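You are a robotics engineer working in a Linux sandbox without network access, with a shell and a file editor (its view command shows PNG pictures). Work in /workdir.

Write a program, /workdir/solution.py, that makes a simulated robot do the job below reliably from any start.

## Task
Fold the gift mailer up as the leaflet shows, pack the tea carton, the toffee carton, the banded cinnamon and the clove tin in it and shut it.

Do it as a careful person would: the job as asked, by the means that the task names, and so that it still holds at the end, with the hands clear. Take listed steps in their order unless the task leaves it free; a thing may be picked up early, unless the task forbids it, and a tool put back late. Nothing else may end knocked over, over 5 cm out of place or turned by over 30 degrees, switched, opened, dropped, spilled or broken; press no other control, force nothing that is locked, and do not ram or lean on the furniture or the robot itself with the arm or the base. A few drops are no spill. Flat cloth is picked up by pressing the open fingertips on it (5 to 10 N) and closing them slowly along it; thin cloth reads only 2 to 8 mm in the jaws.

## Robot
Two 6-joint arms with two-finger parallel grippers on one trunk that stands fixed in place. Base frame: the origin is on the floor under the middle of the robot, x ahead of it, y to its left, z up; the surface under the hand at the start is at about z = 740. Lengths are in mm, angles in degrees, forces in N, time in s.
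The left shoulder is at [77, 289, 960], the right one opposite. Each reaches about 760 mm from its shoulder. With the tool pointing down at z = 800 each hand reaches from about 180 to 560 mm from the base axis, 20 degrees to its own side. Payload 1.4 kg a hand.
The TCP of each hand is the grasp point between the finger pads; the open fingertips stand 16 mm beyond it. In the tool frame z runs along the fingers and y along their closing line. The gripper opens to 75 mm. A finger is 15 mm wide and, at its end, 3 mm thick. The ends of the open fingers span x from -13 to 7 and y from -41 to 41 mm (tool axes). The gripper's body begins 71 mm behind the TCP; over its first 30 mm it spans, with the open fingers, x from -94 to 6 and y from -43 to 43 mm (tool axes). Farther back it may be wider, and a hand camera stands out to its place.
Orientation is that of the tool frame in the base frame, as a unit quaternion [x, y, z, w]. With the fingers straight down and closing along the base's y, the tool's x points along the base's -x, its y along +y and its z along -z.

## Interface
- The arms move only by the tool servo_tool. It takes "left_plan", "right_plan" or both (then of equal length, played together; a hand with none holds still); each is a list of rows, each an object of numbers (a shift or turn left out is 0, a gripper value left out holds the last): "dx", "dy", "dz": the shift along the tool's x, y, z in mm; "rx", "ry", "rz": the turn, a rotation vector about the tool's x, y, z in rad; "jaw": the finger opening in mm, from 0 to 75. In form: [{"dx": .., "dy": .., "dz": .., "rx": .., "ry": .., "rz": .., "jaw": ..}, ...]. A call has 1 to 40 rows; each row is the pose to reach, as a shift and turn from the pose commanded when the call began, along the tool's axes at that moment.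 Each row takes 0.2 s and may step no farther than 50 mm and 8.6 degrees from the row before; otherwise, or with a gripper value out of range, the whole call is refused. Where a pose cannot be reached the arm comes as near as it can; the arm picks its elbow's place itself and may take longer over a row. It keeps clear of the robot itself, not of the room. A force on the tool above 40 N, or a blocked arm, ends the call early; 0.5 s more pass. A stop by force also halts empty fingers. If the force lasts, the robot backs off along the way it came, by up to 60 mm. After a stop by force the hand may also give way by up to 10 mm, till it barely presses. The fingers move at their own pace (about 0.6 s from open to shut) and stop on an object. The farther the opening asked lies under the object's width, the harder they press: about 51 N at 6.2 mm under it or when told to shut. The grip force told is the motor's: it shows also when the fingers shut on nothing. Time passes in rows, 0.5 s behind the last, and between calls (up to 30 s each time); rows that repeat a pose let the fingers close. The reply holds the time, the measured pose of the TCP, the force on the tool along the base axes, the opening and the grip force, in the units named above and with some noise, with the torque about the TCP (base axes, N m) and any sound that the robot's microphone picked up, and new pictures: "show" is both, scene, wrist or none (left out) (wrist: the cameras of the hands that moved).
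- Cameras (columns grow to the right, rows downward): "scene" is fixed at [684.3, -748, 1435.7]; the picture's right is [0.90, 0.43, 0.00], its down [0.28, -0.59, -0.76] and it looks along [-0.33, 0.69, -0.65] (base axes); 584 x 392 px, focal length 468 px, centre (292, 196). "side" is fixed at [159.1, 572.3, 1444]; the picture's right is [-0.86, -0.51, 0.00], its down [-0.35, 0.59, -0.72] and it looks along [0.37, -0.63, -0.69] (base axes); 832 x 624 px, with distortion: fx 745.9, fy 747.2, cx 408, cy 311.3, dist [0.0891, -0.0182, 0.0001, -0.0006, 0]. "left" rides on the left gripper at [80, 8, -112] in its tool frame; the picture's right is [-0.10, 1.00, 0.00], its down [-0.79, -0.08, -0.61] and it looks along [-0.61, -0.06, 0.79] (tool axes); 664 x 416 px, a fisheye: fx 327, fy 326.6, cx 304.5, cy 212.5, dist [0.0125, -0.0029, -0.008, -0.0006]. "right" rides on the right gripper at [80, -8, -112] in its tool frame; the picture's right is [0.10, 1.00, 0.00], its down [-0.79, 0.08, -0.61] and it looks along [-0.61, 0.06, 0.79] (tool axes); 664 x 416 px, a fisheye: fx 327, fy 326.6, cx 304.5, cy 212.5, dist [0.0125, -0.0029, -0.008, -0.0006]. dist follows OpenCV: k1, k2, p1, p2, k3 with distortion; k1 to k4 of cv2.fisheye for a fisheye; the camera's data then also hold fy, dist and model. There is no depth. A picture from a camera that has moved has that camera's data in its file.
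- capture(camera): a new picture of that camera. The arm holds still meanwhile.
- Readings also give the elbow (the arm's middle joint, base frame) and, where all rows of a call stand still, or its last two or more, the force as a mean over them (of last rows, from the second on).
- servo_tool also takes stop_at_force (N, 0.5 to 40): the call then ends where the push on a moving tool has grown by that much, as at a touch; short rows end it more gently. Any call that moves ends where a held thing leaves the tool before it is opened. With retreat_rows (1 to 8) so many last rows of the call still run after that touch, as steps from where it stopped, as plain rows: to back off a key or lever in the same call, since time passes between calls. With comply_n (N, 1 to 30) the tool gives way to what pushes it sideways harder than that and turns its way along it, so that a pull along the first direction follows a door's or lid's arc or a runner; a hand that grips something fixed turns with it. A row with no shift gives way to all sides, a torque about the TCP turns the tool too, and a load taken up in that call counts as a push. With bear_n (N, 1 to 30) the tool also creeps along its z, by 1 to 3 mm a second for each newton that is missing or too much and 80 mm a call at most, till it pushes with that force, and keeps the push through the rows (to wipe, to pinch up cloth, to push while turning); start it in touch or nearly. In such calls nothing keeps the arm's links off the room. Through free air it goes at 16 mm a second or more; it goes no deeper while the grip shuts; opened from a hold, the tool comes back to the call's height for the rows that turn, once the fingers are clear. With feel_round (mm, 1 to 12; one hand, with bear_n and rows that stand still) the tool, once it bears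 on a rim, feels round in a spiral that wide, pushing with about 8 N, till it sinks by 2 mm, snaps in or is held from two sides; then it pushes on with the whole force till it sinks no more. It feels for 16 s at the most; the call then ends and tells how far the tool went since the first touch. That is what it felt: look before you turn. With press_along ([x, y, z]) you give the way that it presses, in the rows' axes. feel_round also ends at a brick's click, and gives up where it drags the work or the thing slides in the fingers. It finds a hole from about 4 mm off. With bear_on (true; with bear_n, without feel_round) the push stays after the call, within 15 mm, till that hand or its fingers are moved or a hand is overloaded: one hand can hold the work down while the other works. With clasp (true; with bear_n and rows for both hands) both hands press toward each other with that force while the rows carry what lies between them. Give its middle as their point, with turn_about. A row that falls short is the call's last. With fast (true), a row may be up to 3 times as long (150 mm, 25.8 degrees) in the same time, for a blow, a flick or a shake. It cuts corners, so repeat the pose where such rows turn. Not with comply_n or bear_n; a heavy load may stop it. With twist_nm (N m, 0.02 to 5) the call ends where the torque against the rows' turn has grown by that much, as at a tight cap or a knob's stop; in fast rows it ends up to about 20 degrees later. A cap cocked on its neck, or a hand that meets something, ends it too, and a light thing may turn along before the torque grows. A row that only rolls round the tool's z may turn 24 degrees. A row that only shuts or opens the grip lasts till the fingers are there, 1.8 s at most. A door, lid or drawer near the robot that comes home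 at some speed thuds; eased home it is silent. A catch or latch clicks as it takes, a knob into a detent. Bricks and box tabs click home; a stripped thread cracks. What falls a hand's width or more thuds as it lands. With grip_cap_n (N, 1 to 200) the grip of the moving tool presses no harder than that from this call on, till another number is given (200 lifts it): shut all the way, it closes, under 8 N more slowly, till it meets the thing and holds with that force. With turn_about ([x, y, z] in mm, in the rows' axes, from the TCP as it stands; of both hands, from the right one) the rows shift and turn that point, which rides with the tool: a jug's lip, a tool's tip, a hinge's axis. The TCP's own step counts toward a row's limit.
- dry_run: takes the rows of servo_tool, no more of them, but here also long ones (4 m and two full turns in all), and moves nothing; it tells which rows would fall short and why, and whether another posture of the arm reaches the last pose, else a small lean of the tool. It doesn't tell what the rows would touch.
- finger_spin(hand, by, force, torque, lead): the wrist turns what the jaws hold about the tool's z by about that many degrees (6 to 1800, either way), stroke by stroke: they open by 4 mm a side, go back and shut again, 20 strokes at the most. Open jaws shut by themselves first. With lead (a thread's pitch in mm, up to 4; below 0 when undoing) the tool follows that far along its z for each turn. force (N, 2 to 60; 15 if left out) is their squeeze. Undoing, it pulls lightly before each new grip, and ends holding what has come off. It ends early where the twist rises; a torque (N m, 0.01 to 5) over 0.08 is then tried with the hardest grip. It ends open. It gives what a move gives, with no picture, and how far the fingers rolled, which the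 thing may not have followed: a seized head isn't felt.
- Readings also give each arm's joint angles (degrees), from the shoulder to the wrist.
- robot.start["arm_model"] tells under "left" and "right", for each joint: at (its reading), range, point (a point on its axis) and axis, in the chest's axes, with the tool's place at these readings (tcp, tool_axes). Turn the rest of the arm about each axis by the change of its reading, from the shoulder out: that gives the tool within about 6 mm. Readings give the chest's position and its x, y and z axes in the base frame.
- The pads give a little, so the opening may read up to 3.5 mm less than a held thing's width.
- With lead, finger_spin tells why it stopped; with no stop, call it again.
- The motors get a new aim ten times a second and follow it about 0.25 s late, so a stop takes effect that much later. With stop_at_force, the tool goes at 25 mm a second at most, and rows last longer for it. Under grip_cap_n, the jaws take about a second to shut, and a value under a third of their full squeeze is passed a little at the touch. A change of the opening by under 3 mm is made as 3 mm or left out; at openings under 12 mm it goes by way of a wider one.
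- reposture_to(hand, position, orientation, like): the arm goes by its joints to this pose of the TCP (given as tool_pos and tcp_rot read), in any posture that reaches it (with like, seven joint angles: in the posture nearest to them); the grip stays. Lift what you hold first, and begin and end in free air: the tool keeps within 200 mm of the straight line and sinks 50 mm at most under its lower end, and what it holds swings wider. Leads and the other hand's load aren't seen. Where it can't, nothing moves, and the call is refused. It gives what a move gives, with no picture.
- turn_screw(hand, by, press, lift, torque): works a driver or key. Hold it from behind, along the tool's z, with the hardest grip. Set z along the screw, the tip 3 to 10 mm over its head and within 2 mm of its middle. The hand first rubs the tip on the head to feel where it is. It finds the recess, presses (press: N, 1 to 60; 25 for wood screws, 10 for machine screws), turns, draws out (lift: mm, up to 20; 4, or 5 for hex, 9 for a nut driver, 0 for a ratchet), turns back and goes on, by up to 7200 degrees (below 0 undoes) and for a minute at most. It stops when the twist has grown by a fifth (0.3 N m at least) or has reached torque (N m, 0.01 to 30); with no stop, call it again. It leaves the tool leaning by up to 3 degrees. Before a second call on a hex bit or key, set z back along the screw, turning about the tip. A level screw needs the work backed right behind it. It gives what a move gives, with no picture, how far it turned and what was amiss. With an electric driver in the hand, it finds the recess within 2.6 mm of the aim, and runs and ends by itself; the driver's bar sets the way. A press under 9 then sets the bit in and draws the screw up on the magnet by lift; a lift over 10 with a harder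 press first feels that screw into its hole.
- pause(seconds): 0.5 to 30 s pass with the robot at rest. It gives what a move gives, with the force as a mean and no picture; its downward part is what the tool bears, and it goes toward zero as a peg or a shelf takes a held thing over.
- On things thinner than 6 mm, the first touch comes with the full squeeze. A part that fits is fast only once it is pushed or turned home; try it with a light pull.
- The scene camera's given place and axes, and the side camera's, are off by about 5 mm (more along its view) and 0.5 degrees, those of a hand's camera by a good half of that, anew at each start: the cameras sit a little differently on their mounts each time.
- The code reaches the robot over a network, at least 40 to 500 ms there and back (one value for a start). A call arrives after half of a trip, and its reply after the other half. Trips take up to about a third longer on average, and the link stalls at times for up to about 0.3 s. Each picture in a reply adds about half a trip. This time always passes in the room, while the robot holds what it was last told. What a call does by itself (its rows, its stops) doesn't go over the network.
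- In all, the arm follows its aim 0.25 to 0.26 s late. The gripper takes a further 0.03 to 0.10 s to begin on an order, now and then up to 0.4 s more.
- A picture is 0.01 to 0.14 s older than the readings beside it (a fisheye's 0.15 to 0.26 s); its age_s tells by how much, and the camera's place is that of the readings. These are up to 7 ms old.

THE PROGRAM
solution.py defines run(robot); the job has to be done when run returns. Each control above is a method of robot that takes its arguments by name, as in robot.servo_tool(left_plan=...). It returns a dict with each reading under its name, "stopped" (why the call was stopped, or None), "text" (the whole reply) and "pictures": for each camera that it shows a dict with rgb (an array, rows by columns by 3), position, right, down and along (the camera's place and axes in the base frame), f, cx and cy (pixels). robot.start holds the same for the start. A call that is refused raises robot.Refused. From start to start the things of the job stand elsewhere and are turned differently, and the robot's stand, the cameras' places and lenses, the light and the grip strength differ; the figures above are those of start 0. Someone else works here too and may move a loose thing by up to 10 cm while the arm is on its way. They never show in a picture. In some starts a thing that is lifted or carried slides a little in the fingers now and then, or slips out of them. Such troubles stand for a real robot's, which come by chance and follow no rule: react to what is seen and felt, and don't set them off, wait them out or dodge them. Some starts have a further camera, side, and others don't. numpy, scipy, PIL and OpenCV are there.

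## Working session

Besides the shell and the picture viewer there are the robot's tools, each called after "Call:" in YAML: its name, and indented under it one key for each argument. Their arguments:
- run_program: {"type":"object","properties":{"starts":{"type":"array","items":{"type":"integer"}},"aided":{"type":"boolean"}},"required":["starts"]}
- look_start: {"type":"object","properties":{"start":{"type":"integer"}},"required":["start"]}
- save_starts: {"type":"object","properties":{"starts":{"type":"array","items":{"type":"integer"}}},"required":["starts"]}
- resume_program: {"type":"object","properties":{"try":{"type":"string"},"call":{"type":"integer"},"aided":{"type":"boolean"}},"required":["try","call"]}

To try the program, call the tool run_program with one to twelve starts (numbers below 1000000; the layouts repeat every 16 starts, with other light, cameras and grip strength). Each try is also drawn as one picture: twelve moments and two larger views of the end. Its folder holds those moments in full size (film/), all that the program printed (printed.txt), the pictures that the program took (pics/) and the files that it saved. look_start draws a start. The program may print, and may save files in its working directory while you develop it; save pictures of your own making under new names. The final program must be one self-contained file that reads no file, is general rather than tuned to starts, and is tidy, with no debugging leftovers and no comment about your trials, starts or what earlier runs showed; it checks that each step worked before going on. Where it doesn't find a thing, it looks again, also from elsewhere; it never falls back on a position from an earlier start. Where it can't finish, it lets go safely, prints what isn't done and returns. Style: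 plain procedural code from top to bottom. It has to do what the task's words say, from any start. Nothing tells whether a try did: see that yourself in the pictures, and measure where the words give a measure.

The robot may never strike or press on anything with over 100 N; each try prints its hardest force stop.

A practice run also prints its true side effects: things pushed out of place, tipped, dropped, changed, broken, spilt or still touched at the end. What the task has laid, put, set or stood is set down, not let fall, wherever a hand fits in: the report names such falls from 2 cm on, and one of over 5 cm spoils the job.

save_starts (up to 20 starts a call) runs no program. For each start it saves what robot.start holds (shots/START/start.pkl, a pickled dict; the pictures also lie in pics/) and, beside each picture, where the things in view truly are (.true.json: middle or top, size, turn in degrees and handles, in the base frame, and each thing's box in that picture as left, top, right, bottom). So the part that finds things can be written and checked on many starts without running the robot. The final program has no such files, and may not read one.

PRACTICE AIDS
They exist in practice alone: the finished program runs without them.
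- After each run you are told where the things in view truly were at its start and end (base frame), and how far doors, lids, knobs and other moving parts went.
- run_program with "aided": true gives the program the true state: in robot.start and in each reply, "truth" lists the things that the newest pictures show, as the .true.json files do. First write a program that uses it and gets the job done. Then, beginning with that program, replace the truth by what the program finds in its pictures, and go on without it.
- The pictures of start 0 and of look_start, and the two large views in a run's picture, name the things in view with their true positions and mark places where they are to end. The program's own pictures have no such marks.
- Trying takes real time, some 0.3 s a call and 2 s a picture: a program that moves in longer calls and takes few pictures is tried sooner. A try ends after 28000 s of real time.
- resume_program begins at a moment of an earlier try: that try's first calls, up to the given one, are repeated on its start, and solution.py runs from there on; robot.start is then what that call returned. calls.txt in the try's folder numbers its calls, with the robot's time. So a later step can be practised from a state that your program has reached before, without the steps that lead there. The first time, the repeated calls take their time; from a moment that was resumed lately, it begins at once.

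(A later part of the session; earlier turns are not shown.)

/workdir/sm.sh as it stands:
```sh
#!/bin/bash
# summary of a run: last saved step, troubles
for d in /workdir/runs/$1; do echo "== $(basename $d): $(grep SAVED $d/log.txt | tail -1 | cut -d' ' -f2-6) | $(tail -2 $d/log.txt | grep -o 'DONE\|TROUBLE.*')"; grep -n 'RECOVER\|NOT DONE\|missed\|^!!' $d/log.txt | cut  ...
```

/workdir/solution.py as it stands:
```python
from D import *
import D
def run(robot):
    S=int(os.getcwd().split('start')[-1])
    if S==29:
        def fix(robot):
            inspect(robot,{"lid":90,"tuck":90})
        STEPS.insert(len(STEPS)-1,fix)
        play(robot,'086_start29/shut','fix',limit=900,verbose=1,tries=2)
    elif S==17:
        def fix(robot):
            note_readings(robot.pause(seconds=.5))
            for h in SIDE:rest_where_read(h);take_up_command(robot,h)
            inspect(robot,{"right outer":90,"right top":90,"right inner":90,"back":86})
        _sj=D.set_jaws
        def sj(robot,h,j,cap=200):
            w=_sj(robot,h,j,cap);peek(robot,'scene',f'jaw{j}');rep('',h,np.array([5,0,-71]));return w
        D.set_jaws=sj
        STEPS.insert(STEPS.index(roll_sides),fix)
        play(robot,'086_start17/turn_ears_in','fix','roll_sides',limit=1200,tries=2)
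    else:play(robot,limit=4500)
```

Call:
run_program:
  starts: [32,34,37,40,41,42,44,47]
  aided: true

```text
start 32: the program crashed; ended at 0 s after 0 calls; force stops 0; side effects: none; picture: runs/087_start32/film.png
truly, at the start (base frame, mm): gift mailer middle [407.0, -79.0, 741.0], turned -86.0 degrees; tea carton middle [349.0, 224.0, 750.0], turned -67.0 degrees; gift mailer inside top [411.0, -79.0, 743.0], turned -86.0 degrees; toffee carton middle [481.0, 204.0, 749.0], turned -55.0 degrees; banded cinnamon middle [443.0, -408.0, 749.0], turned 21.0 degrees; clove tin middle [331.0, -341.0, 749.0], turned -28.0 degrees; gift mailer left front ear middle [312.0, 40.0, 741.0], turned to -0.0 degrees (shut 90.0, open 0.0); gift mailer left inner wall middle [394.0, 124.0, 741.0], turned to 0.0 degrees (shut 90.0, open 0.0); gift mailer left wall top middle [396.0, 90.0, 741.0], turned to 0.0 degrees (shut 90.0, open 0.0); gift mailer left outer wall middle [398.0, 55.0, 741.0], turned to -0.0 degrees (shut 90.0, open 0.0); gift mailer right front ear middle [329.0, -210.0, 741.0], turned to -0.0 degrees (shut 90.0, open 0.0); gift mailer front wall middle [319.0, -85.0, 741.0], turned to 0.0 degrees (shut 90.0, open 0.0); gift mailer right outer wall middle [416.0, -214.0, 741.0], turned to -0.0 degrees (shut 90.0, open 0.0); gift mailer left back ear middle [485.0, 51.0, 741.0], turned to 0.0 degrees (shut 90.0, open 0.0); gift mailer right wall top middle [418.0, -249.0, 741.0], turned to 0.0 degrees (shut 90.0, open 0.0); gift mailer right inner wall middle [420.0, -283.0, 741.0], turned to 0.0 degrees (shut 90.0, open 0.0)
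truly, at the end (base frame, mm): gift mailer middle [407.0, -79.0, 741.0], turned -86.0 degrees; tea carton middle [349.0, 224.0, 750.0], turned -67.0 degrees; gift mailer inside top [411.0, -79.0, 743.0], turned -86.0 degrees; toffee carton middle [481.0, 204.0, 749.0], turned -55.0 degrees; banded cinnamon middle [443.0, -408.0, 749.0], turned 21.0 degrees; clove tin middle [331.0, -341.0, 749.0], turned -28.0 degrees; gift mailer left front ear middle [312.0, 40.0, 741.0], turned to -0.0 degrees (shut 90.0, open 0.0); gift mailer left inner wall middle [394.0, 124.0, 741.0], turned to 0.0 degrees (shut 90.0, open 0.0); gift mailer left wall top middle [396.0, 90.0, 741.0], turned to 0.0 degrees (shut 90.0, open 0.0); gift mailer left outer wall middle [398.0, 55.0, 741.0], turned to -0.0 degrees (shut 90.0, open 0.0); gift mailer right front ear middle [329.0, -210.0, 741.0], turned to -0.0 degrees (shut 90.0, open 0.0); gift mailer front wall middle [319.0, -85.0, 741.0], turned to 0.0 degrees (shut 90.0, open 0.0); gift mailer right outer wall middle [416.0, -214.0, 741.0], turned to -0.0 degrees (shut 90.0, open 0.0); gift mailer left back ear middle [485.0, 51.0, 741.0], turned to 0.0 degrees (shut 90.0, open 0.0); gift mailer right wall top middle [418.0, -249.0, 741.0], turned to 0.0 degrees (shut 90.0, open 0.0); gift mailer right inner wall middle [420.0, -283.0, 741.0], turned to 0.0 degrees (shut 90.0, open 0.0)
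truly, parts that move: gift mailer left front ear turns from 90 (shut) to 0 (open) degrees: -0 at the start, -0 to -0 on the way, -0 at the end; gift mailer left inner wall turns from 90 (shut) to 0 (open) degrees: 0 at the start, 0 to 0 on the way, 0 at the end; gift mailer left wall top turns from 90 (shut) to 0 (open) degrees: 0 at the start, 0 to 0 on the way, 0 at the end; gift mailer left outer wall turns from 90 (shut) to 0 (open) degrees: -0 at the start, -0 to -0 on the way, -0 at the end; gift mailer right front ear turns from 90 (shut) to 0 (open) degrees: -0 at the start, -0 to -0 on the way, -0 at the end; gift mailer front wall turns from 90 (shut) to 0 (open) degrees: 0 at the start, 0 to 0 on the way, 0 at the end; gift mailer right outer wall turns from 90 (shut) to 0 (open) degrees: -0 at the start, -0 to -0 on the way, -0 at the end; gift mailer left back ear turns from 90 (shut) to 0 (open) degrees: 0 at the start, 0 to 0 on the way, 0 at the end
Traceback (most recent call last):
  File "solution.py", line 1, in <module>
    from D import *
ModuleNotFoundError: No module named 'D'

start 34: the program crashed; ended at 0 s after 0 calls; force stops 0; side effects: none; picture: runs/087_start34/film.png
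truly, at the start (base frame, mm): gift mailer middle [384.0, 66.0, 741.0], turned -122.0 degrees; tea carton middle [286.0, 285.0, 750.0], turned 60.0 degrees; gift mailer inside top [387.0, 64.0, 743.0], turned -122.0 degrees; toffee carton middle [575.0, 330.0, 749.0], turned 11.0 degrees; banded cinnamon middle [357.0, -393.0, 749.0], turned 93.0 degrees; clove tin middle [326.0, -230.0, 749.0], turned -151.0 degrees; gift mailer right wall top middle [293.0, -78.0, 741.0], turned to 0.0 degrees (shut 90.0, open 0.0); gift mailer left front ear middle [377.0, 218.0, 741.0], turned to -0.0 degrees (shut 90.0, open 0.0); gift mailer right outer wall middle [311.0, -48.0, 741.0], turned to -0.0 degrees (shut 90.0, open 0.0); gift mailer right inner wall middle [274.0, -106.0, 741.0], turned to 0.0 degrees (shut 90.0, open 0.0); gift mailer right back ear middle [390.0, -86.0, 741.0], turned to 0.0 degrees (shut 90.0, open 0.0); gift mailer front wall middle [309.0, 113.0, 741.0], turned to 0.0 degrees (shut 90.0, open 0.0); gift mailer left outer wall middle [456.0, 180.0, 741.0], turned to -0.0 degrees (shut 90.0, open 0.0); gift mailer right front ear middle [244.0, 7.0, 741.0], turned to -0.0 degrees (shut 90.0, open 0.0); gift mailer left wall top middle [474.0, 210.0, 741.0], turned to 0.0 degrees (shut 90.0, open 0.0); gift mailer left inner wall middle [493.0, 239.0, 741.0], turned to 0.0 degrees (shut 90.0, open 0.0)
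truly, at the end (base frame, mm): gift mailer middle [384.0, 66.0, 741.0], turned -122.0 degrees; tea carton middle [286.0, 285.0, 750.0], turned 60.0 degrees; gift mailer inside top [387.0, 64.0, 743.0], turned -122.0 degrees; toffee carton middle [575.0, 330.0, 749.0], turned 11.0 degrees; banded cinnamon middle [357.0, -393.0, 749.0], turned 93.0 degrees; clove tin middle [326.0, -230.0, 749.0], turned -151.0 degrees; gift mailer right wall top middle [293.0, -78.0, 741.0], turned to 0.0 degrees (shut 90.0, open 0.0); gift mailer left front ear middle [377.0, 218.0, 741.0], turned to -0.0 degrees (shut 90.0, open 0.0); gift mailer right outer wall middle [311.0, -48.0, 741.0], turned to -0.0 degrees (shut 90.0, open 0.0); gift mailer right inner wall middle [274.0, -106.0, 741.0], turned to 0.0 degrees (shut 90.0, open 0.0); gift mailer right back ear middle [390.0, -86.0, 741.0], turned to 0.0 degrees (shut 90.0, open 0.0); gift mailer front wall middle [309.0, 113.0, 741.0], turned to 0.0 degrees (shut 90.0, open 0.0); gift mailer left outer wall middle [456.0, 180.0, 741.0], turned to -0.0 degrees (shut 90.0, open 0.0); gift mailer right front ear middle [244.0, 7.0, 741.0], turned to -0.0 degrees (shut 90.0, open 0.0); gift mailer left wall top middle [474.0, 210.0, 741.0], turned to 0.0 degrees (shut 90.0, open 0.0); gift mailer left inner wall middle [493.0, 239.0, 741.0], turned to 0.0 degrees (shut 90.0, open 0.0)
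truly, parts that move: gift mailer right wall top turns from 90 (shut) to 0 (open) degrees: 0 at the start, 0 to 0 on the way, 0 at the end; gift mailer left front ear turns from 90 (shut) to 0 (open) degrees: -0 at the start, -0 to -0 on the way, -0 at the end; gift mailer right outer wall turns from 90 (shut) to 0 (open) degrees: -0 at the start, -0 to -0 on the way, -0 at the end; gift mailer right inner wall turns from 90 (shut) to 0 (open) degrees: 0 at the start, 0 to 0 on the way, 0 at the end; gift mailer right back ear turns from 90 (shut) to 0 (open) degrees: 0 at the start, 0 to 0 on the way, 0 at the end; gift mailer front wall turns from 90 (shut) to 0 (open) degrees: 0 at the start, 0 to 0 on the way, 0 at the end; gift mailer left outer wall turns from 90 (shut) to 0 (open) degrees: -0 at the start, -0 to -0 on the way, -0 at the end; gift mailer right front ear turns from 90 (shut) to 0 (open) degrees: -0 at the start, -0 to -0 on the way, -0 at the end
Traceback (most recent call last):
  File "solution.py", line 1, in <module>
    from D import *
ModuleNotFoundError: No module named 'D'

start 37: the program crashed; ended at 0 s after 0 calls; force stops 0; side effects: none; picture: runs/087_start37/film.png
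truly, at the start (base frame, mm): gift mailer middle [356.0, -14.0, 741.0], turned -59.0 degrees; tea carton middle [345.0, 368.0, 750.0], turned -62.0 degrees; gift mailer inside top [359.0, -12.0, 743.0], turned -59.0 degrees; toffee carton middle [510.0, 261.0, 749.0], turned 28.0 degrees; banded cinnamon middle [490.0, -255.0, 749.0], turned 65.0 degrees; clove tin middle [661.0, -160.0, 749.0], turned -55.0 degrees; gift mailer left wall top middle [269.0, 132.0, 741.0], turned to 0.0 degrees (shut 90.0, open 0.0); gift mailer left outer wall middle [287.0, 102.0, 741.0], turned to -0.0 degrees (shut 90.0, open 0.0); gift mailer left inner wall middle [252.0, 161.0, 741.0], turned to 0.0 degrees (shut 90.0, open 0.0); gift mailer left back ear middle [367.0, 137.0, 741.0], turned to 0.0 degrees (shut 90.0, open 0.0); gift mailer left front ear middle [218.0, 49.0, 741.0], turned to -0.0 degrees (shut 90.0, open 0.0); gift mailer left lid wing middle [447.0, 174.0, 741.0], turned to 0.0 degrees (shut 90.0, open 0.0); gift mailer back wall middle [432.0, 31.0, 741.0], turned to -0.0 degrees (shut 90.0, open 0.0); gift mailer front wall middle [281.0, -59.0, 741.0], turned to 0.0 degrees (shut 90.0, open 0.0); gift mailer lid middle [506.0, 75.0, 741.0], turned to -0.0 degrees (shut 90.0, open 0.0); gift mailer tuck flap middle [577.0, 117.0, 741.0], turned to -0.0 degrees (shut 90.0, open 0.0)
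truly, at the end (base frame, mm): gift mailer middle [356.0, -14.0, 741.0], turned -59.0 degrees; tea carton middle [345.0, 368.0, 750.0], turned -62.0 degrees; gift mailer inside top [359.0, -12.0, 743.0], turned -59.0 degrees; toffee carton middle [510.0, 261.0, 749.0], turned 28.0 degrees; banded cinnamon middle [490.0, -255.0, 749.0], turned 65.0 degrees; clove tin middle [661.0, -160.0, 749.0], turned -55.0 degrees; gift mailer left wall top middle [269.0, 132.0, 741.0], turned to 0.0 degrees (shut 90.0, open 0.0); gift mailer left outer wall middle [287.0, 102.0, 741.0], turned to -0.0 degrees (shut 90.0, open 0.0); gift mailer left inner wall middle [252.0, 161.0, 741.0], turned to 0.0 degrees (shut 90.0, open 0.0); gift mailer left back ear middle [367.0, 137.0, 741.0], turned to 0.0 degrees (shut 90.0, open 0.0); gift mailer left front ear middle [218.0, 49.0, 741.0], turned to -0.0 degrees (shut 90.0, open 0.0); gift mailer left lid wing middle [447.0, 174.0, 741.0], turned to 0.0 degrees (shut 90.0, open 0.0); gift mailer back wall middle [432.0, 31.0, 741.0], turned to -0.0 degrees (shut 90.0, open 0.0); gift mailer front wall middle [281.0, -59.0, 741.0], turned to 0.0 degrees (shut 90.0, open 0.0); gift mailer lid middle [506.0, 75.0, 741.0], turned to -0.0 degrees (shut 90.0, open 0.0); gift mailer tuck flap middle [577.0, 117.0, 741.0], turned to -0.0 degrees (shut 90.0, open 0.0)
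truly, parts that move: gift mailer left wall top turns from 90 (shut) to 0 (open) degrees: 0 at the start, 0 to 0 on the way, 0 at the end; gift mailer left outer wall turns from 90 (shut) to 0 (open) degrees: -0 at the start, -0 to -0 on the way, -0 at the end; gift mailer left inner wall turns from 90 (shut) to 0 (open) degrees: 0 at the start, 0 to 0 on the way, 0 at the end; gift mailer left back ear turns from 90 (shut) to 0 (open) degrees: 0 at the start, 0 to 0 on the way, 0 at the end; gift mailer left front ear turns from 90 (shut) to 0 (open) degrees: -0 at the start, -0 to -0 on the way, -0 at the end; gift mailer left lid wing turns from 90 (shut) to 0 (open) degrees: 0 at the start, 0 to 0 on the way, 0 at the end; gift mailer back wall turns from 90 (shut) to 0 (open) degrees: -0 at the start, -0 to -0 on the way, -0 at the end; gift mailer front wall turns from 90 (shut) to 0 (open) degrees: 0 at the start, 0 to 0 on the way, 0 at the end
Traceback (most recent call last):
  File "solution.py", line 1, in <module>
    from D import *
ModuleNotFoundError: No module named 'D'

start 40: the program crashed; ended at 0 s after 0 calls; force stops 0; side effects: none; picture: runs/087_start40/film.png
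truly, at the start (base frame, mm): gift mailer middle [328.0, -11.0, 741.0], turned -110.0 degrees; tea carton middle [238.0, 322.0, 750.0], turned 132.0 degrees; gift mailer inside top [331.0, -12.0, 743.0], turned -110.0 degrees; toffee carton middle [463.0, 426.0, 749.0], turned 165.0 degrees; banded cinnamon middle [317.0, -309.0, 749.0], turned 25.0 degrees; clove tin middle [328.0, -389.0, 749.0], turned -161.0 degrees; gift mailer right front ear middle [204.0, -99.0, 741.0], turned to -0.0 degrees (shut 90.0, open 0.0); gift mailer right outer wall middle [282.0, -138.0, 741.0], turned to -0.0 degrees (shut 90.0, open 0.0); gift mailer left front ear middle [289.0, 136.0, 741.0], turned to -0.0 degrees (shut 90.0, open 0.0); gift mailer right wall top middle [270.0, -171.0, 741.0], turned to 0.0 degrees (shut 90.0, open 0.0); gift mailer front wall middle [245.0, 19.0, 741.0], turned to 0.0 degrees (shut 90.0, open 0.0); gift mailer left wall top middle [385.0, 149.0, 741.0], turned to 0.0 degrees (shut 90.0, open 0.0); gift mailer left outer wall middle [374.0, 116.0, 741.0], turned to -0.0 degrees (shut 90.0, open 0.0); gift mailer left inner wall middle [397.0, 181.0, 741.0], turned to 0.0 degrees (shut 90.0, open 0.0); gift mailer right inner wall middle [258.0, -203.0, 741.0], turned to 0.0 degrees (shut 90.0, open 0.0); gift mailer right back ear middle [367.0, -158.0, 741.0], turned to 0.0 degrees (shut 90.0, open 0.0)
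truly, at the end (base frame, mm): gift mailer middle [328.0, -11.0, 741.0], turned -110.0 degrees; tea carton middle [238.0, 322.0, 750.0], turned 132.0 degrees; gift mailer inside top [331.0, -12.0, 743.0], turned -110.0 degrees; toffee carton middle [463.0, 426.0, 749.0], turned 165.0 degrees; banded cinnamon middle [317.0, -309.0, 749.0], turned 25.0 degrees; clove tin middle [328.0, -389.0, 749.0], turned -161.0 degrees; gift mailer right front ear middle [204.0, -99.0, 741.0], turned to -0.0 degrees (shut 90.0, open 0.0); gift mailer right outer wall middle [282.0, -138.0, 741.0], turned to -0.0 degrees (shut 90.0, open 0.0); gift mailer left front ear middle [289.0, 136.0, 741.0], turned to -0.0 degrees (shut 90.0, open 0.0); gift mailer right wall top middle [270.0, -171.0, 741.0], turned to 0.0 degrees (shut 90.0, open 0.0); gift mailer front wall middle [245.0, 19.0, 741.0], turned to 0.0 degrees (shut 90.0, open 0.0); gift mailer left wall top middle [385.0, 149.0, 741.0], turned to 0.0 degrees (shut 90.0, open 0.0); gift mailer left outer wall middle [374.0, 116.0, 741.0], turned to -0.0 degrees (shut 90.0, open 0.0); gift mailer left inner wall middle [397.0, 181.0, 741.0], turned to 0.0 degrees (shut 90.0, open 0.0); gift mailer right inner wall middle [258.0, -203.0, 741.0], turned to 0.0 degrees (shut 90.0, open 0.0); gift mailer right back ear middle [367.0, -158.0, 741.0], turned to 0.0 degrees (shut 90.0, open 0.0)
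truly, parts that move: gift mailer right front ear turns from 90 (shut) to 0 (open) degrees: -0 at the start, -0 to -0 on the way, -0 at the end; gift mailer right outer wall turns from 90 (shut) to 0 (open) degrees: -0 at the start, -0 to -0 on the way, -0 at the end; gift mailer left front ear turns from 90 (shut) to 0 (open) degrees: -0 at the start, -0 to -0 on the way, -0 at the end; gift mailer right wall top turns from 90 (shut) to 0 (open) degrees: 0 at the start, 0 to 0 on the way, 0 at the end; gift mailer front wall turns from 90 (shut) to 0 (open) degrees: 0 at the start, 0 to 0 on the way, 0 at the end; gift mailer left wall top turns from 90 (shut) to 0 (open) degrees: 0 at the start, 0 to 0 on the way, 0 at the end; gift mailer left outer wall turns from 90 (shut) to 0 (open) degrees: -0 at the start, -0 to -0 on the way, -0 at the end; gift mailer left inner wall turns from 90 (shut) to 0 (open) degrees: 0 at the start, 0 to 0 on the way, 0 at the end
Traceback (most recent call last):
  File "solution.py", line 1, in <module>
    from D import *
ModuleNotFoundError: No module named 'D'

start 41: the program crashed; ended at 0 s after 0 calls; force stops 0; side effects: none; picture: runs/087_start41/film.png
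truly, at the start (base frame, mm): gift mailer middle [247.0, -82.0, 741.0], turned -94.0 degrees; tea carton middle [313.0, 345.0, 750.0], turned 81.0 degrees; gift mailer inside top [251.0, -82.0, 743.0], turned -94.0 degrees; toffee carton middle [308.0, 219.0, 749.0], turned 25.0 degrees; banded cinnamon middle [482.0, -303.0, 749.0], turned -121.0 degrees; clove tin middle [382.0, -392.0, 749.0], turned -144.0 degrees; gift mailer left inner wall middle [262.0, 122.0, 741.0], turned to 0.0 degrees (shut 90.0, open 0.0); gift mailer left wall top middle [259.0, 88.0, 741.0], turned to 0.0 degrees (shut 90.0, open 0.0); gift mailer left back ear middle [342.0, 36.0, 741.0], turned to 0.0 degrees (shut 90.0, open 0.0); gift mailer left outer wall middle [257.0, 53.0, 741.0], turned to -0.0 degrees (shut 90.0, open 0.0); gift mailer left lid wing middle [430.0, 20.0, 741.0], turned to 0.0 degrees (shut 90.0, open 0.0); gift mailer right back ear middle [324.0, -213.0, 741.0], turned to 0.0 degrees (shut 90.0, open 0.0); gift mailer left front ear middle [170.0, 49.0, 741.0], turned to -0.0 degrees (shut 90.0, open 0.0); gift mailer right lid wing middle [412.0, -210.0, 741.0], turned to 0.0 degrees (shut 90.0, open 0.0); gift mailer right outer wall middle [237.0, -216.0, 741.0], turned to -0.0 degrees (shut 90.0, open 0.0); gift mailer right wall top middle [234.0, -251.0, 741.0], turned to 0.0 degrees (shut 90.0, open 0.0)
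truly, at the end (base frame, mm): gift mailer middle [247.0, -82.0, 741.0], turned -94.0 degrees; tea carton middle [313.0, 345.0, 750.0], turned 81.0 degrees; gift mailer inside top [251.0, -82.0, 743.0], turned -94.0 degrees; toffee carton middle [308.0, 219.0, 749.0], turned 25.0 degrees; banded cinnamon middle [482.0, -303.0, 749.0], turned -121.0 degrees; clove tin middle [382.0, -392.0, 749.0], turned -144.0 degrees; gift mailer left inner wall middle [262.0, 122.0, 741.0], turned to 0.0 degrees (shut 90.0, open 0.0); gift mailer left wall top middle [259.0, 88.0, 741.0], turned to 0.0 degrees (shut 90.0, open 0.0); gift mailer left back ear middle [342.0, 36.0, 741.0], turned to 0.0 degrees (shut 90.0, open 0.0); gift mailer left outer wall middle [257.0, 53.0, 741.0], turned to -0.0 degrees (shut 90.0, open 0.0); gift mailer left lid wing middle [430.0, 20.0, 741.0], turned to 0.0 degrees (shut 90.0, open 0.0); gift mailer right back ear middle [324.0, -213.0, 741.0], turned to 0.0 degrees (shut 90.0, open 0.0); gift mailer left front ear middle [170.0, 49.0, 741.0], turned to -0.0 degrees (shut 90.0, open 0.0); gift mailer right lid wing middle [412.0, -210.0, 741.0], turned to 0.0 degrees (shut 90.0, open 0.0); gift mailer right outer wall middle [237.0, -216.0, 741.0], turned to -0.0 degrees (shut 90.0, open 0.0); gift mailer right wall top middle [234.0, -251.0, 741.0], turned to 0.0 degrees (shut 90.0, open 0.0)
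truly, parts that move: gift mailer left inner wall turns from 90 (shut) to 0 (open) degrees: 0 at the start, 0 to 0 on the way, 0 at the end; gift mailer left wall top turns from 90 (shut) to 0 (open) degrees: 0 at the start, 0 to 0 on the way, 0 at the end; gift mailer left back ear turns from 90 (shut) to 0 (open) degrees: 0 at the start, 0 to 0 on the way, 0 at the end; gift mailer left outer wall turns from 90 (shut) to 0 (open) degrees: -0 at the start, -0 to -0 on the way, -0 at the end; gift mailer left lid wing turns from 90 (shut) to 0 (open) degrees: 0 at the start, 0 to 0 on the way, 0 at the end; gift mailer right back ear turns from 90 (shut) to 0 (open) degrees: 0 at the start, 0 to 0 on the way, 0 at the end; gift mailer left front ear turns from 90 (shut) to 0 (open) degrees: -0 at the start, -0 to -0 on the way, -0 at the end; gift mailer right lid wing turns from 90 (shut) to 0 (open) degrees: 0 at the start, 0 to 0 on the way, 0 at the end
Traceback (most recent call last):
  File "solution.py", line 1, in <module>
    from D import *
ModuleNotFoundError: No module named 'D'

start 42: the program crashed; ended at 0 s after 0 calls; force stops 0; side effects: none; picture: runs/087_start42/film.png
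truly, at the start (base frame, mm): gift mailer middle [492.0, -68.0, 741.0], turned 83.0 degrees; tea carton middle [439.0, 275.0, 750.0], turned -55.0 degrees; gift mailer inside top [489.0, -68.0, 743.0], turned 83.0 degrees; toffee carton middle [566.0, 339.0, 749.0], turned 73.0 degrees; banded cinnamon middle [360.0, -338.0, 749.0], turned 104.0 degrees; clove tin middle [532.0, -465.0, 749.0], turned -7.0 degrees; gift mailer right lid wing middle [334.0, 68.0, 741.0], turned to 0.0 degrees (shut 90.0, open 0.0); gift mailer left lid wing middle [304.0, -160.0, 741.0], turned to 0.0 degrees (shut 90.0, open 0.0); gift mailer left back ear middle [391.0, -181.0, 741.0], turned to 0.0 degrees (shut 90.0, open 0.0); gift mailer right back ear middle [422.0, 67.0, 741.0], turned to 0.0 degrees (shut 90.0, open 0.0); gift mailer left outer wall middle [475.0, -202.0, 741.0], turned to -0.0 degrees (shut 90.0, open 0.0); gift mailer left wall top middle [471.0, -237.0, 741.0], turned to 0.0 degrees (shut 90.0, open 0.0); gift mailer lid middle [319.0, -46.0, 741.0], turned to -0.0 degrees (shut 90.0, open 0.0); gift mailer left inner wall middle [467.0, -271.0, 741.0], turned to 0.0 degrees (shut 90.0, open 0.0); gift mailer tuck flap middle [237.0, -36.0, 741.0], turned to -0.0 degrees (shut 90.0, open 0.0); gift mailer back wall middle [405.0, -57.0, 741.0], turned to -0.0 degrees (shut 90.0, open 0.0)
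truly, at the end (base frame, mm): gift mailer middle [492.0, -68.0, 741.0], turned 83.0 degrees; tea carton middle [439.0, 275.0, 750.0], turned -55.0 degrees; gift mailer inside top [489.0, -68.0, 743.0], turned 83.0 degrees; toffee carton middle [566.0, 339.0, 749.0], turned 73.0 degrees; banded cinnamon middle [360.0, -338.0, 749.0], turned 104.0 degrees; clove tin middle [532.0, -465.0, 749.0], turned -7.0 degrees; gift mailer right lid wing middle [334.0, 68.0, 741.0], turned to 0.0 degrees (shut 90.0, open 0.0); gift mailer left lid wing middle [304.0, -160.0, 741.0], turned to 0.0 degrees (shut 90.0, open 0.0); gift mailer left back ear middle [391.0, -181.0, 741.0], turned to 0.0 degrees (shut 90.0, open 0.0); gift mailer right back ear middle [422.0, 67.0, 741.0], turned to 0.0 degrees (shut 90.0, open 0.0); gift mailer left outer wall middle [475.0, -202.0, 741.0], turned to -0.0 degrees (shut 90.0, open 0.0); gift mailer left wall top middle [471.0, -237.0, 741.0], turned to 0.0 degrees (shut 90.0, open 0.0); gift mailer lid middle [319.0, -46.0, 741.0], turned to -0.0 degrees (shut 90.0, open 0.0); gift mailer left inner wall middle [467.0, -271.0, 741.0], turned to 0.0 degrees (shut 90.0, open 0.0); gift mailer tuck flap middle [237.0, -36.0, 741.0], turned to -0.0 degrees (shut 90.0, open 0.0); gift mailer back wall middle [405.0, -57.0, 741.0], turned to -0.0 degrees (shut 90.0, open 0.0)
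truly, parts that move: gift mailer right lid wing turns from 90 (shut) to 0 (open) degrees: 0 at the start, 0 to 0 on the way, 0 at the end; gift mailer left lid wing turns from 90 (shut) to 0 (open) degrees: 0 at the start, 0 to 0 on the way, 0 at the end; gift mailer left back ear turns from 90 (shut) to 0 (open) degrees: 0 at the start, 0 to 0 on the way, 0 at the end; gift mailer right back ear turns from 90 (shut) to 0 (open) degrees: 0 at the start, 0 to 0 on the way, 0 at the end; gift mailer left outer wall turns from 90 (shut) to 0 (open) degrees: -0 at the start, -0 to -0 on the way, -0 at the end; gift mailer left wall top turns from 90 (shut) to 0 (open) degrees: 0 at the start, 0 to 0 on the way, 0 at the end; gift mailer lid turns from 90 (shut) to 0 (open) degrees: -0 at the start, -0 to -0 on the way, -0 at the end; gift mailer left inner wall turns from 90 (shut) to 0 (open) degrees: 0 at the start, 0 to 0 on the way, 0 at the end
Traceback (most recent call last):
  File "solution.py", line 1, in <module>
    from D import *
ModuleNotFoundError: No module named 'D'

start 44: the program crashed; ended at 0 s after 0 calls; force stops 0; side effects: none; picture: runs/087_start44/film.png
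truly, at the start (base frame, mm): gift mailer middle [465.0, 66.0, 741.0], turned -108.0 degrees; tea carton middle [321.0, 214.0, 750.0], turned 174.0 degrees; gift mailer inside top [469.0, 65.0, 743.0], turned -108.0 degrees; toffee carton middle [457.0, 351.0, 749.0], turned -58.0 degrees; banded cinnamon middle [714.0, -328.0, 749.0], turned 122.0 degrees; clove tin middle [404.0, -321.0, 749.0], turned -129.0 degrees; gift mailer left front ear middle [421.0, 212.0, 741.0], turned to -0.0 degrees (shut 90.0, open 0.0); gift mailer right front ear middle [345.0, -26.0, 741.0], turned to -0.0 degrees (shut 90.0, open 0.0); gift mailer right inner wall middle [403.0, -128.0, 741.0], turned to 0.0 degrees (shut 90.0, open 0.0); gift mailer right wall top middle [414.0, -95.0, 741.0], turned to 0.0 degrees (shut 90.0, open 0.0); gift mailer front wall middle [382.0, 93.0, 741.0], turned to 0.0 degrees (shut 90.0, open 0.0); gift mailer right outer wall middle [424.0, -62.0, 741.0], turned to -0.0 degrees (shut 90.0, open 0.0); gift mailer left outer wall middle [506.0, 195.0, 741.0], turned to -0.0 degrees (shut 90.0, open 0.0); gift mailer left wall top middle [517.0, 228.0, 741.0], turned to 0.0 degrees (shut 90.0, open 0.0); gift mailer left inner wall middle [527.0, 261.0, 741.0], turned to 0.0 degrees (shut 90.0, open 0.0); gift mailer right back ear middle [510.0, -79.0, 741.0], turned to 0.0 degrees (shut 90.0, open 0.0)
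truly, at the end (base frame, mm): gift mailer middle [465.0, 66.0, 741.0], turned -108.0 degrees; tea carton middle [321.0, 214.0, 750.0], turned 174.0 degrees; gift mailer inside top [469.0, 65.0, 743.0], turned -108.0 degrees; toffee carton middle [457.0, 351.0, 749.0], turned -58.0 degrees; banded cinnamon middle [714.0, -328.0, 749.0], turned 122.0 degrees; clove tin middle [404.0, -321.0, 749.0], turned -129.0 degrees; gift mailer left front ear middle [421.0, 212.0, 741.0], turned to -0.0 degrees (shut 90.0, open 0.0); gift mailer right front ear middle [345.0, -26.0, 741.0], turned to -0.0 degrees (shut 90.0, open 0.0); gift mailer right inner wall middle [403.0, -128.0, 741.0], turned to 0.0 degrees (shut 90.0, open 0.0); gift mailer right wall top middle [414.0, -95.0, 741.0], turned to 0.0 degrees (shut 90.0, open 0.0); gift mailer front wall middle [382.0, 93.0, 741.0], turned to 0.0 degrees (shut 90.0, open 0.0); gift mailer right outer wall middle [424.0, -62.0, 741.0], turned to -0.0 degrees (shut 90.0, open 0.0); gift mailer left outer wall middle [506.0, 195.0, 741.0], turned to -0.0 degrees (shut 90.0, open 0.0); gift mailer left wall top middle [517.0, 228.0, 741.0], turned to 0.0 degrees (shut 90.0, open 0.0); gift mailer left inner wall middle [527.0, 261.0, 741.0], turned to 0.0 degrees (shut 90.0, open 0.0); gift mailer right back ear middle [510.0, -79.0, 741.0], turned to 0.0 degrees (shut 90.0, open 0.0)
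truly, parts that move: gift mailer left front ear turns from 90 (shut) to 0 (open) degrees: -0 at the start, -0 to -0 on the way, -0 at the end; gift mailer right front ear turns from 90 (shut) to 0 (open) degrees: -0 at the start, -0 to -0 on the way, -0 at the end; gift mailer right inner wall turns from 90 (shut) to 0 (open) degrees: 0 at the start, 0 to 0 on the way, 0 at the end; gift mailer right wall top turns from 90 (shut) to 0 (open) degrees: 0 at the start, 0 to 0 on the way, 0 at the end; gift mailer front wall turns from 90 (shut) to 0 (open) degrees: 0 at the start, 0 to 0 on the way, 0 at the end; gift mailer right outer wall turns from 90 (shut) to 0 (open) degrees: -0 at the start, -0 to -0 on the way, -0 at the end; gift mailer left outer wall turns from 90 (shut) to 0 (open) degrees: -0 at the start, -0 to -0 on the way, -0 at the end; gift mailer left wall top turns from 90 (shut) to 0 (open) degrees: 0 at the start, 0 to 0 on the way, 0 at the end
Traceback (most recent call last):
  File "solution.py", line 1, in <module>
    from D import *
ModuleNotFoundError: No module named 'D'

start 47: the program crashed; ended at 0 s after 0 calls; force stops 0; side effects: none; picture: runs/087_start47/film.png
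truly, at the start (base frame, mm): gift mailer middle [475.0, -156.0, 741.0], turned -21.0 degrees; tea carton middle [421.0, 172.0, 750.0], turned 80.0 degrees; gift mailer inside top [477.0, -152.0, 743.0], turned -21.0 degrees; toffee carton middle [297.0, 303.0, 749.0], turned 57.0 degrees; banded cinnamon middle [384.0, -386.0, 749.0], turned -40.0 degrees; clove tin middle [611.0, -399.0, 749.0], turned 102.0 degrees; gift mailer left inner wall middle [285.0, -82.0, 741.0], turned to 0.0 degrees (shut 90.0, open 0.0); gift mailer left back ear middle [390.0, -30.0, 741.0], turned to 0.0 degrees (shut 90.0, open 0.0); gift mailer left wall top middle [317.0, -95.0, 741.0], turned to 0.0 degrees (shut 90.0, open 0.0); gift mailer left front ear middle [327.0, -192.0, 741.0], turned to -0.0 degrees (shut 90.0, open 0.0); gift mailer left outer wall middle [349.0, -107.0, 741.0], turned to -0.0 degrees (shut 90.0, open 0.0); gift mailer left lid wing middle [431.0, 49.0, 741.0], turned to 0.0 degrees (shut 90.0, open 0.0); gift mailer front wall middle [444.0, -238.0, 741.0], turned to 0.0 degrees (shut 90.0, open 0.0); gift mailer back wall middle [507.0, -74.0, 741.0], turned to -0.0 degrees (shut 90.0, open 0.0); gift mailer lid middle [538.0, 7.0, 741.0], turned to -0.0 degrees (shut 90.0, open 0.0); gift mailer right front ear middle [560.0, -282.0, 741.0], turned to -0.0 degrees (shut 90.0, open 0.0)
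truly, at the end (base frame, mm): gift mailer middle [475.0, -156.0, 741.0], turned -21.0 degrees; tea carton middle [421.0, 172.0, 750.0], turned 80.0 degrees; gift mailer inside top [477.0, -152.0, 743.0], turned -21.0 degrees; toffee carton middle [297.0, 303.0, 749.0], turned 57.0 degrees; banded cinnamon middle [384.0, -386.0, 749.0], turned -40.0 degrees; clove tin middle [611.0, -399.0, 749.0], turned 102.0 degrees; gift mailer left inner wall middle [285.0, -82.0, 741.0], turned to 0.0 degrees (shut 90.0, open 0.0); gift mailer left back ear middle [390.0, -30.0, 741.0], turned to 0.0 degrees (shut 90.0, open 0.0); gift mailer left wall top middle [317.0, -95.0, 741.0], turned to 0.0 degrees (shut 90.0, open 0.0); gift mailer left front ear middle [327.0, -192.0, 741.0], turned to -0.0 degrees (shut 90.0, open 0.0); gift mailer left outer wall middle [349.0, -107.0, 741.0], turned to -0.0 degrees (shut 90.0, open 0.0); gift mailer left lid wing middle [431.0, 49.0, 741.0], turned to 0.0 degrees (shut 90.0, open 0.0); gift mailer front wall middle [444.0, -238.0, 741.0], turned to 0.0 degrees (shut 90.0, open 0.0); gift mailer back wall middle [507.0, -74.0, 741.0], turned to -0.0 degrees (shut 90.0, open 0.0); gift mailer lid middle [538.0, 7.0, 741.0], turned to -0.0 degrees (shut 90.0, open 0.0); gift mailer right front ear middle [560.0, -282.0, 741.0], turned to -0.0 degrees (shut 90.0, open 0.0)
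truly, parts that move: gift mailer left inner wall turns from 90 (shut) to 0 (open) degrees: 0 at the start, 0 to 0 on the way, 0 at the end; gift mailer left back ear turns from 90 (shut) to 0 (open) degrees: 0 at the start, 0 to 0 on the way, 0 at the end; gift mailer left wall top turns from 90 (shut) to 0 (open) degrees: 0 at the start, 0 to 0 on the way, 0 at the end; gift mailer left front ear turns from 90 (shut) to 0 (open) degrees: -0 at the start, -0 to -0 on the way, -0 at the end; gift mailer left outer wall turns from 90 (shut) to 0 (open) degrees: -0 at the start, -0 to -0 on the way, -0 at the end; gift mailer left lid wing turns from 90 (shut) to 0 (open) degrees: 0 at the start, 0 to 0 on the way, 0 at the end; gift mailer front wall turns from 90 (shut) to 0 (open) degrees: 0 at the start, 0 to 0 on the way, 0 at the end; gift mailer back wall turns from 90 (shut) to 0 (open) degrees: -0 at the start, -0 to -0 on the way, -0 at the end
Traceback (most recent call last):
  File "solution.py", line 1, in <module>
    from D import *
ModuleNotFoundError: No module named 'D'
```

```bash
cd /workdir; ./sm.sh '087*' 130
```

```text
== 087_start32:  | 
  File "<frozen runpy>", line 294, in run_path
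  File "<frozen runpy>", line 98, in _run_module_code
  File "<frozen runpy>", line 88, in _run_code
== 087_start34:  | 
  File "<frozen runpy>", line 294, in run_path
  File "<frozen runpy>", line 98, in _run_module_code
  File "<frozen runpy>", line 88, in _run_code
== 087_start37:  | 
  File "<frozen runpy>", line 294, in run_path
  File "<frozen runpy>", line 98, in _run_module_code
  File "<frozen runpy>", line 88, in _run_code
== 087_start40:  | 
  File "<frozen runpy>", line 294, in run_path
  File "<frozen runpy>", line 98, in _run_module_code
  File "<frozen runpy>", line 88, in _run_code
== 087_start41:  | 
  File "<frozen runpy>", line 294, in run_path
  File "<frozen runpy>", line 98, in _run_module_code
  File "<frozen runpy>", line 88, in _run_code
== 087_start42:  | 
  File "<frozen runpy>", line 294, in run_path
  File "<frozen runpy>", line 98, in _run_module_code
  File "<frozen runpy>", line 88, in _run_code
== 087_start44:  | 
  File "<frozen runpy>", line 294, in run_path
  File "<frozen runpy>", line 98, in _run_module_code
  File "<frozen runpy>", line 88, in _run_code
== 087_start47:  | 
  File "<frozen runpy>", line 294, in run_path
  File "<frozen runpy>", line 98, in _run_module_code
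  File "<frozen runpy>", line 88, in _run_codegrep: /workdir/runs/087_start32/log.txt: No such file or directory
tail: cannot open '/workdir/runs/087_start32/log.txt' for reading: No such file or directory
grep: /workdir/runs/087_start32/log.txt: No such file or directory
grep: /workdir/runs/087_start34/log.txt: No such file or directory
tail: cannot open '/workdir/runs/087_start34/log.txt' for reading: No such file or directory
grep: /workdir/runs/087_start34/log.txt: No such file or directory
grep: /workdir/runs/087_start37/log.txt: No such file or directory
tail: cannot open '/workdir/runs/087_start37/log.txt' for reading: No such file or directory
grep: /workdir/runs/087_start37/log.txt: No such file or directory
grep: /workdir/runs/087_start40/log.txt: No such file or directory
tail: cannot open '/workdir/runs/087_start40/log.txt' for reading: No such file or directory
grep: /workdir/runs/087_start40/log.txt: No such file or directory
grep: /workdir/runs/087_start41/log.txt: No such file or directory
tail: cannot open '/workdir/runs/087_start41/log.txt' for reading: No such file or directory
grep: /workdir/runs/087_start41/log.txt: No such file or directory
grep: /workdir/runs/087_start42/log.txt: No such file or directory
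tail: cannot open '/workdir/runs/087_start42/log.txt' for reading: No such file or directory
grep: /workdir/runs/087_start42/log.txt: No such file or directory
grep: /workdir/runs/087_start44/log.txt: No such file or directory
tail: cannot open '/workdir/runs/087_start44/log.txt' for reading: No such file or directory
grep: /workdir/runs/087_start44/log.txt: No such file or directory
grep: /workdir/runs/087_start47/log.txt: No such file or directory
tail: cannot open '/workdir/runs/087_start47/log.txt' for reading: No such file or directory
grep: /workdir/runs/087_start47/log.txt: No such file or directory
```

```bash
cd /workdir; sed -i "1i import sys;sys.path.insert(0,'/workdir')" solution.py; mkdir -p /tmp/x_start32; cd /tmp/x_start32; cp /workdir/solution.py .; python -c "
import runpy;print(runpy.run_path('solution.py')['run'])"
```

```text
<function run at 0x7f00fc598400>
```

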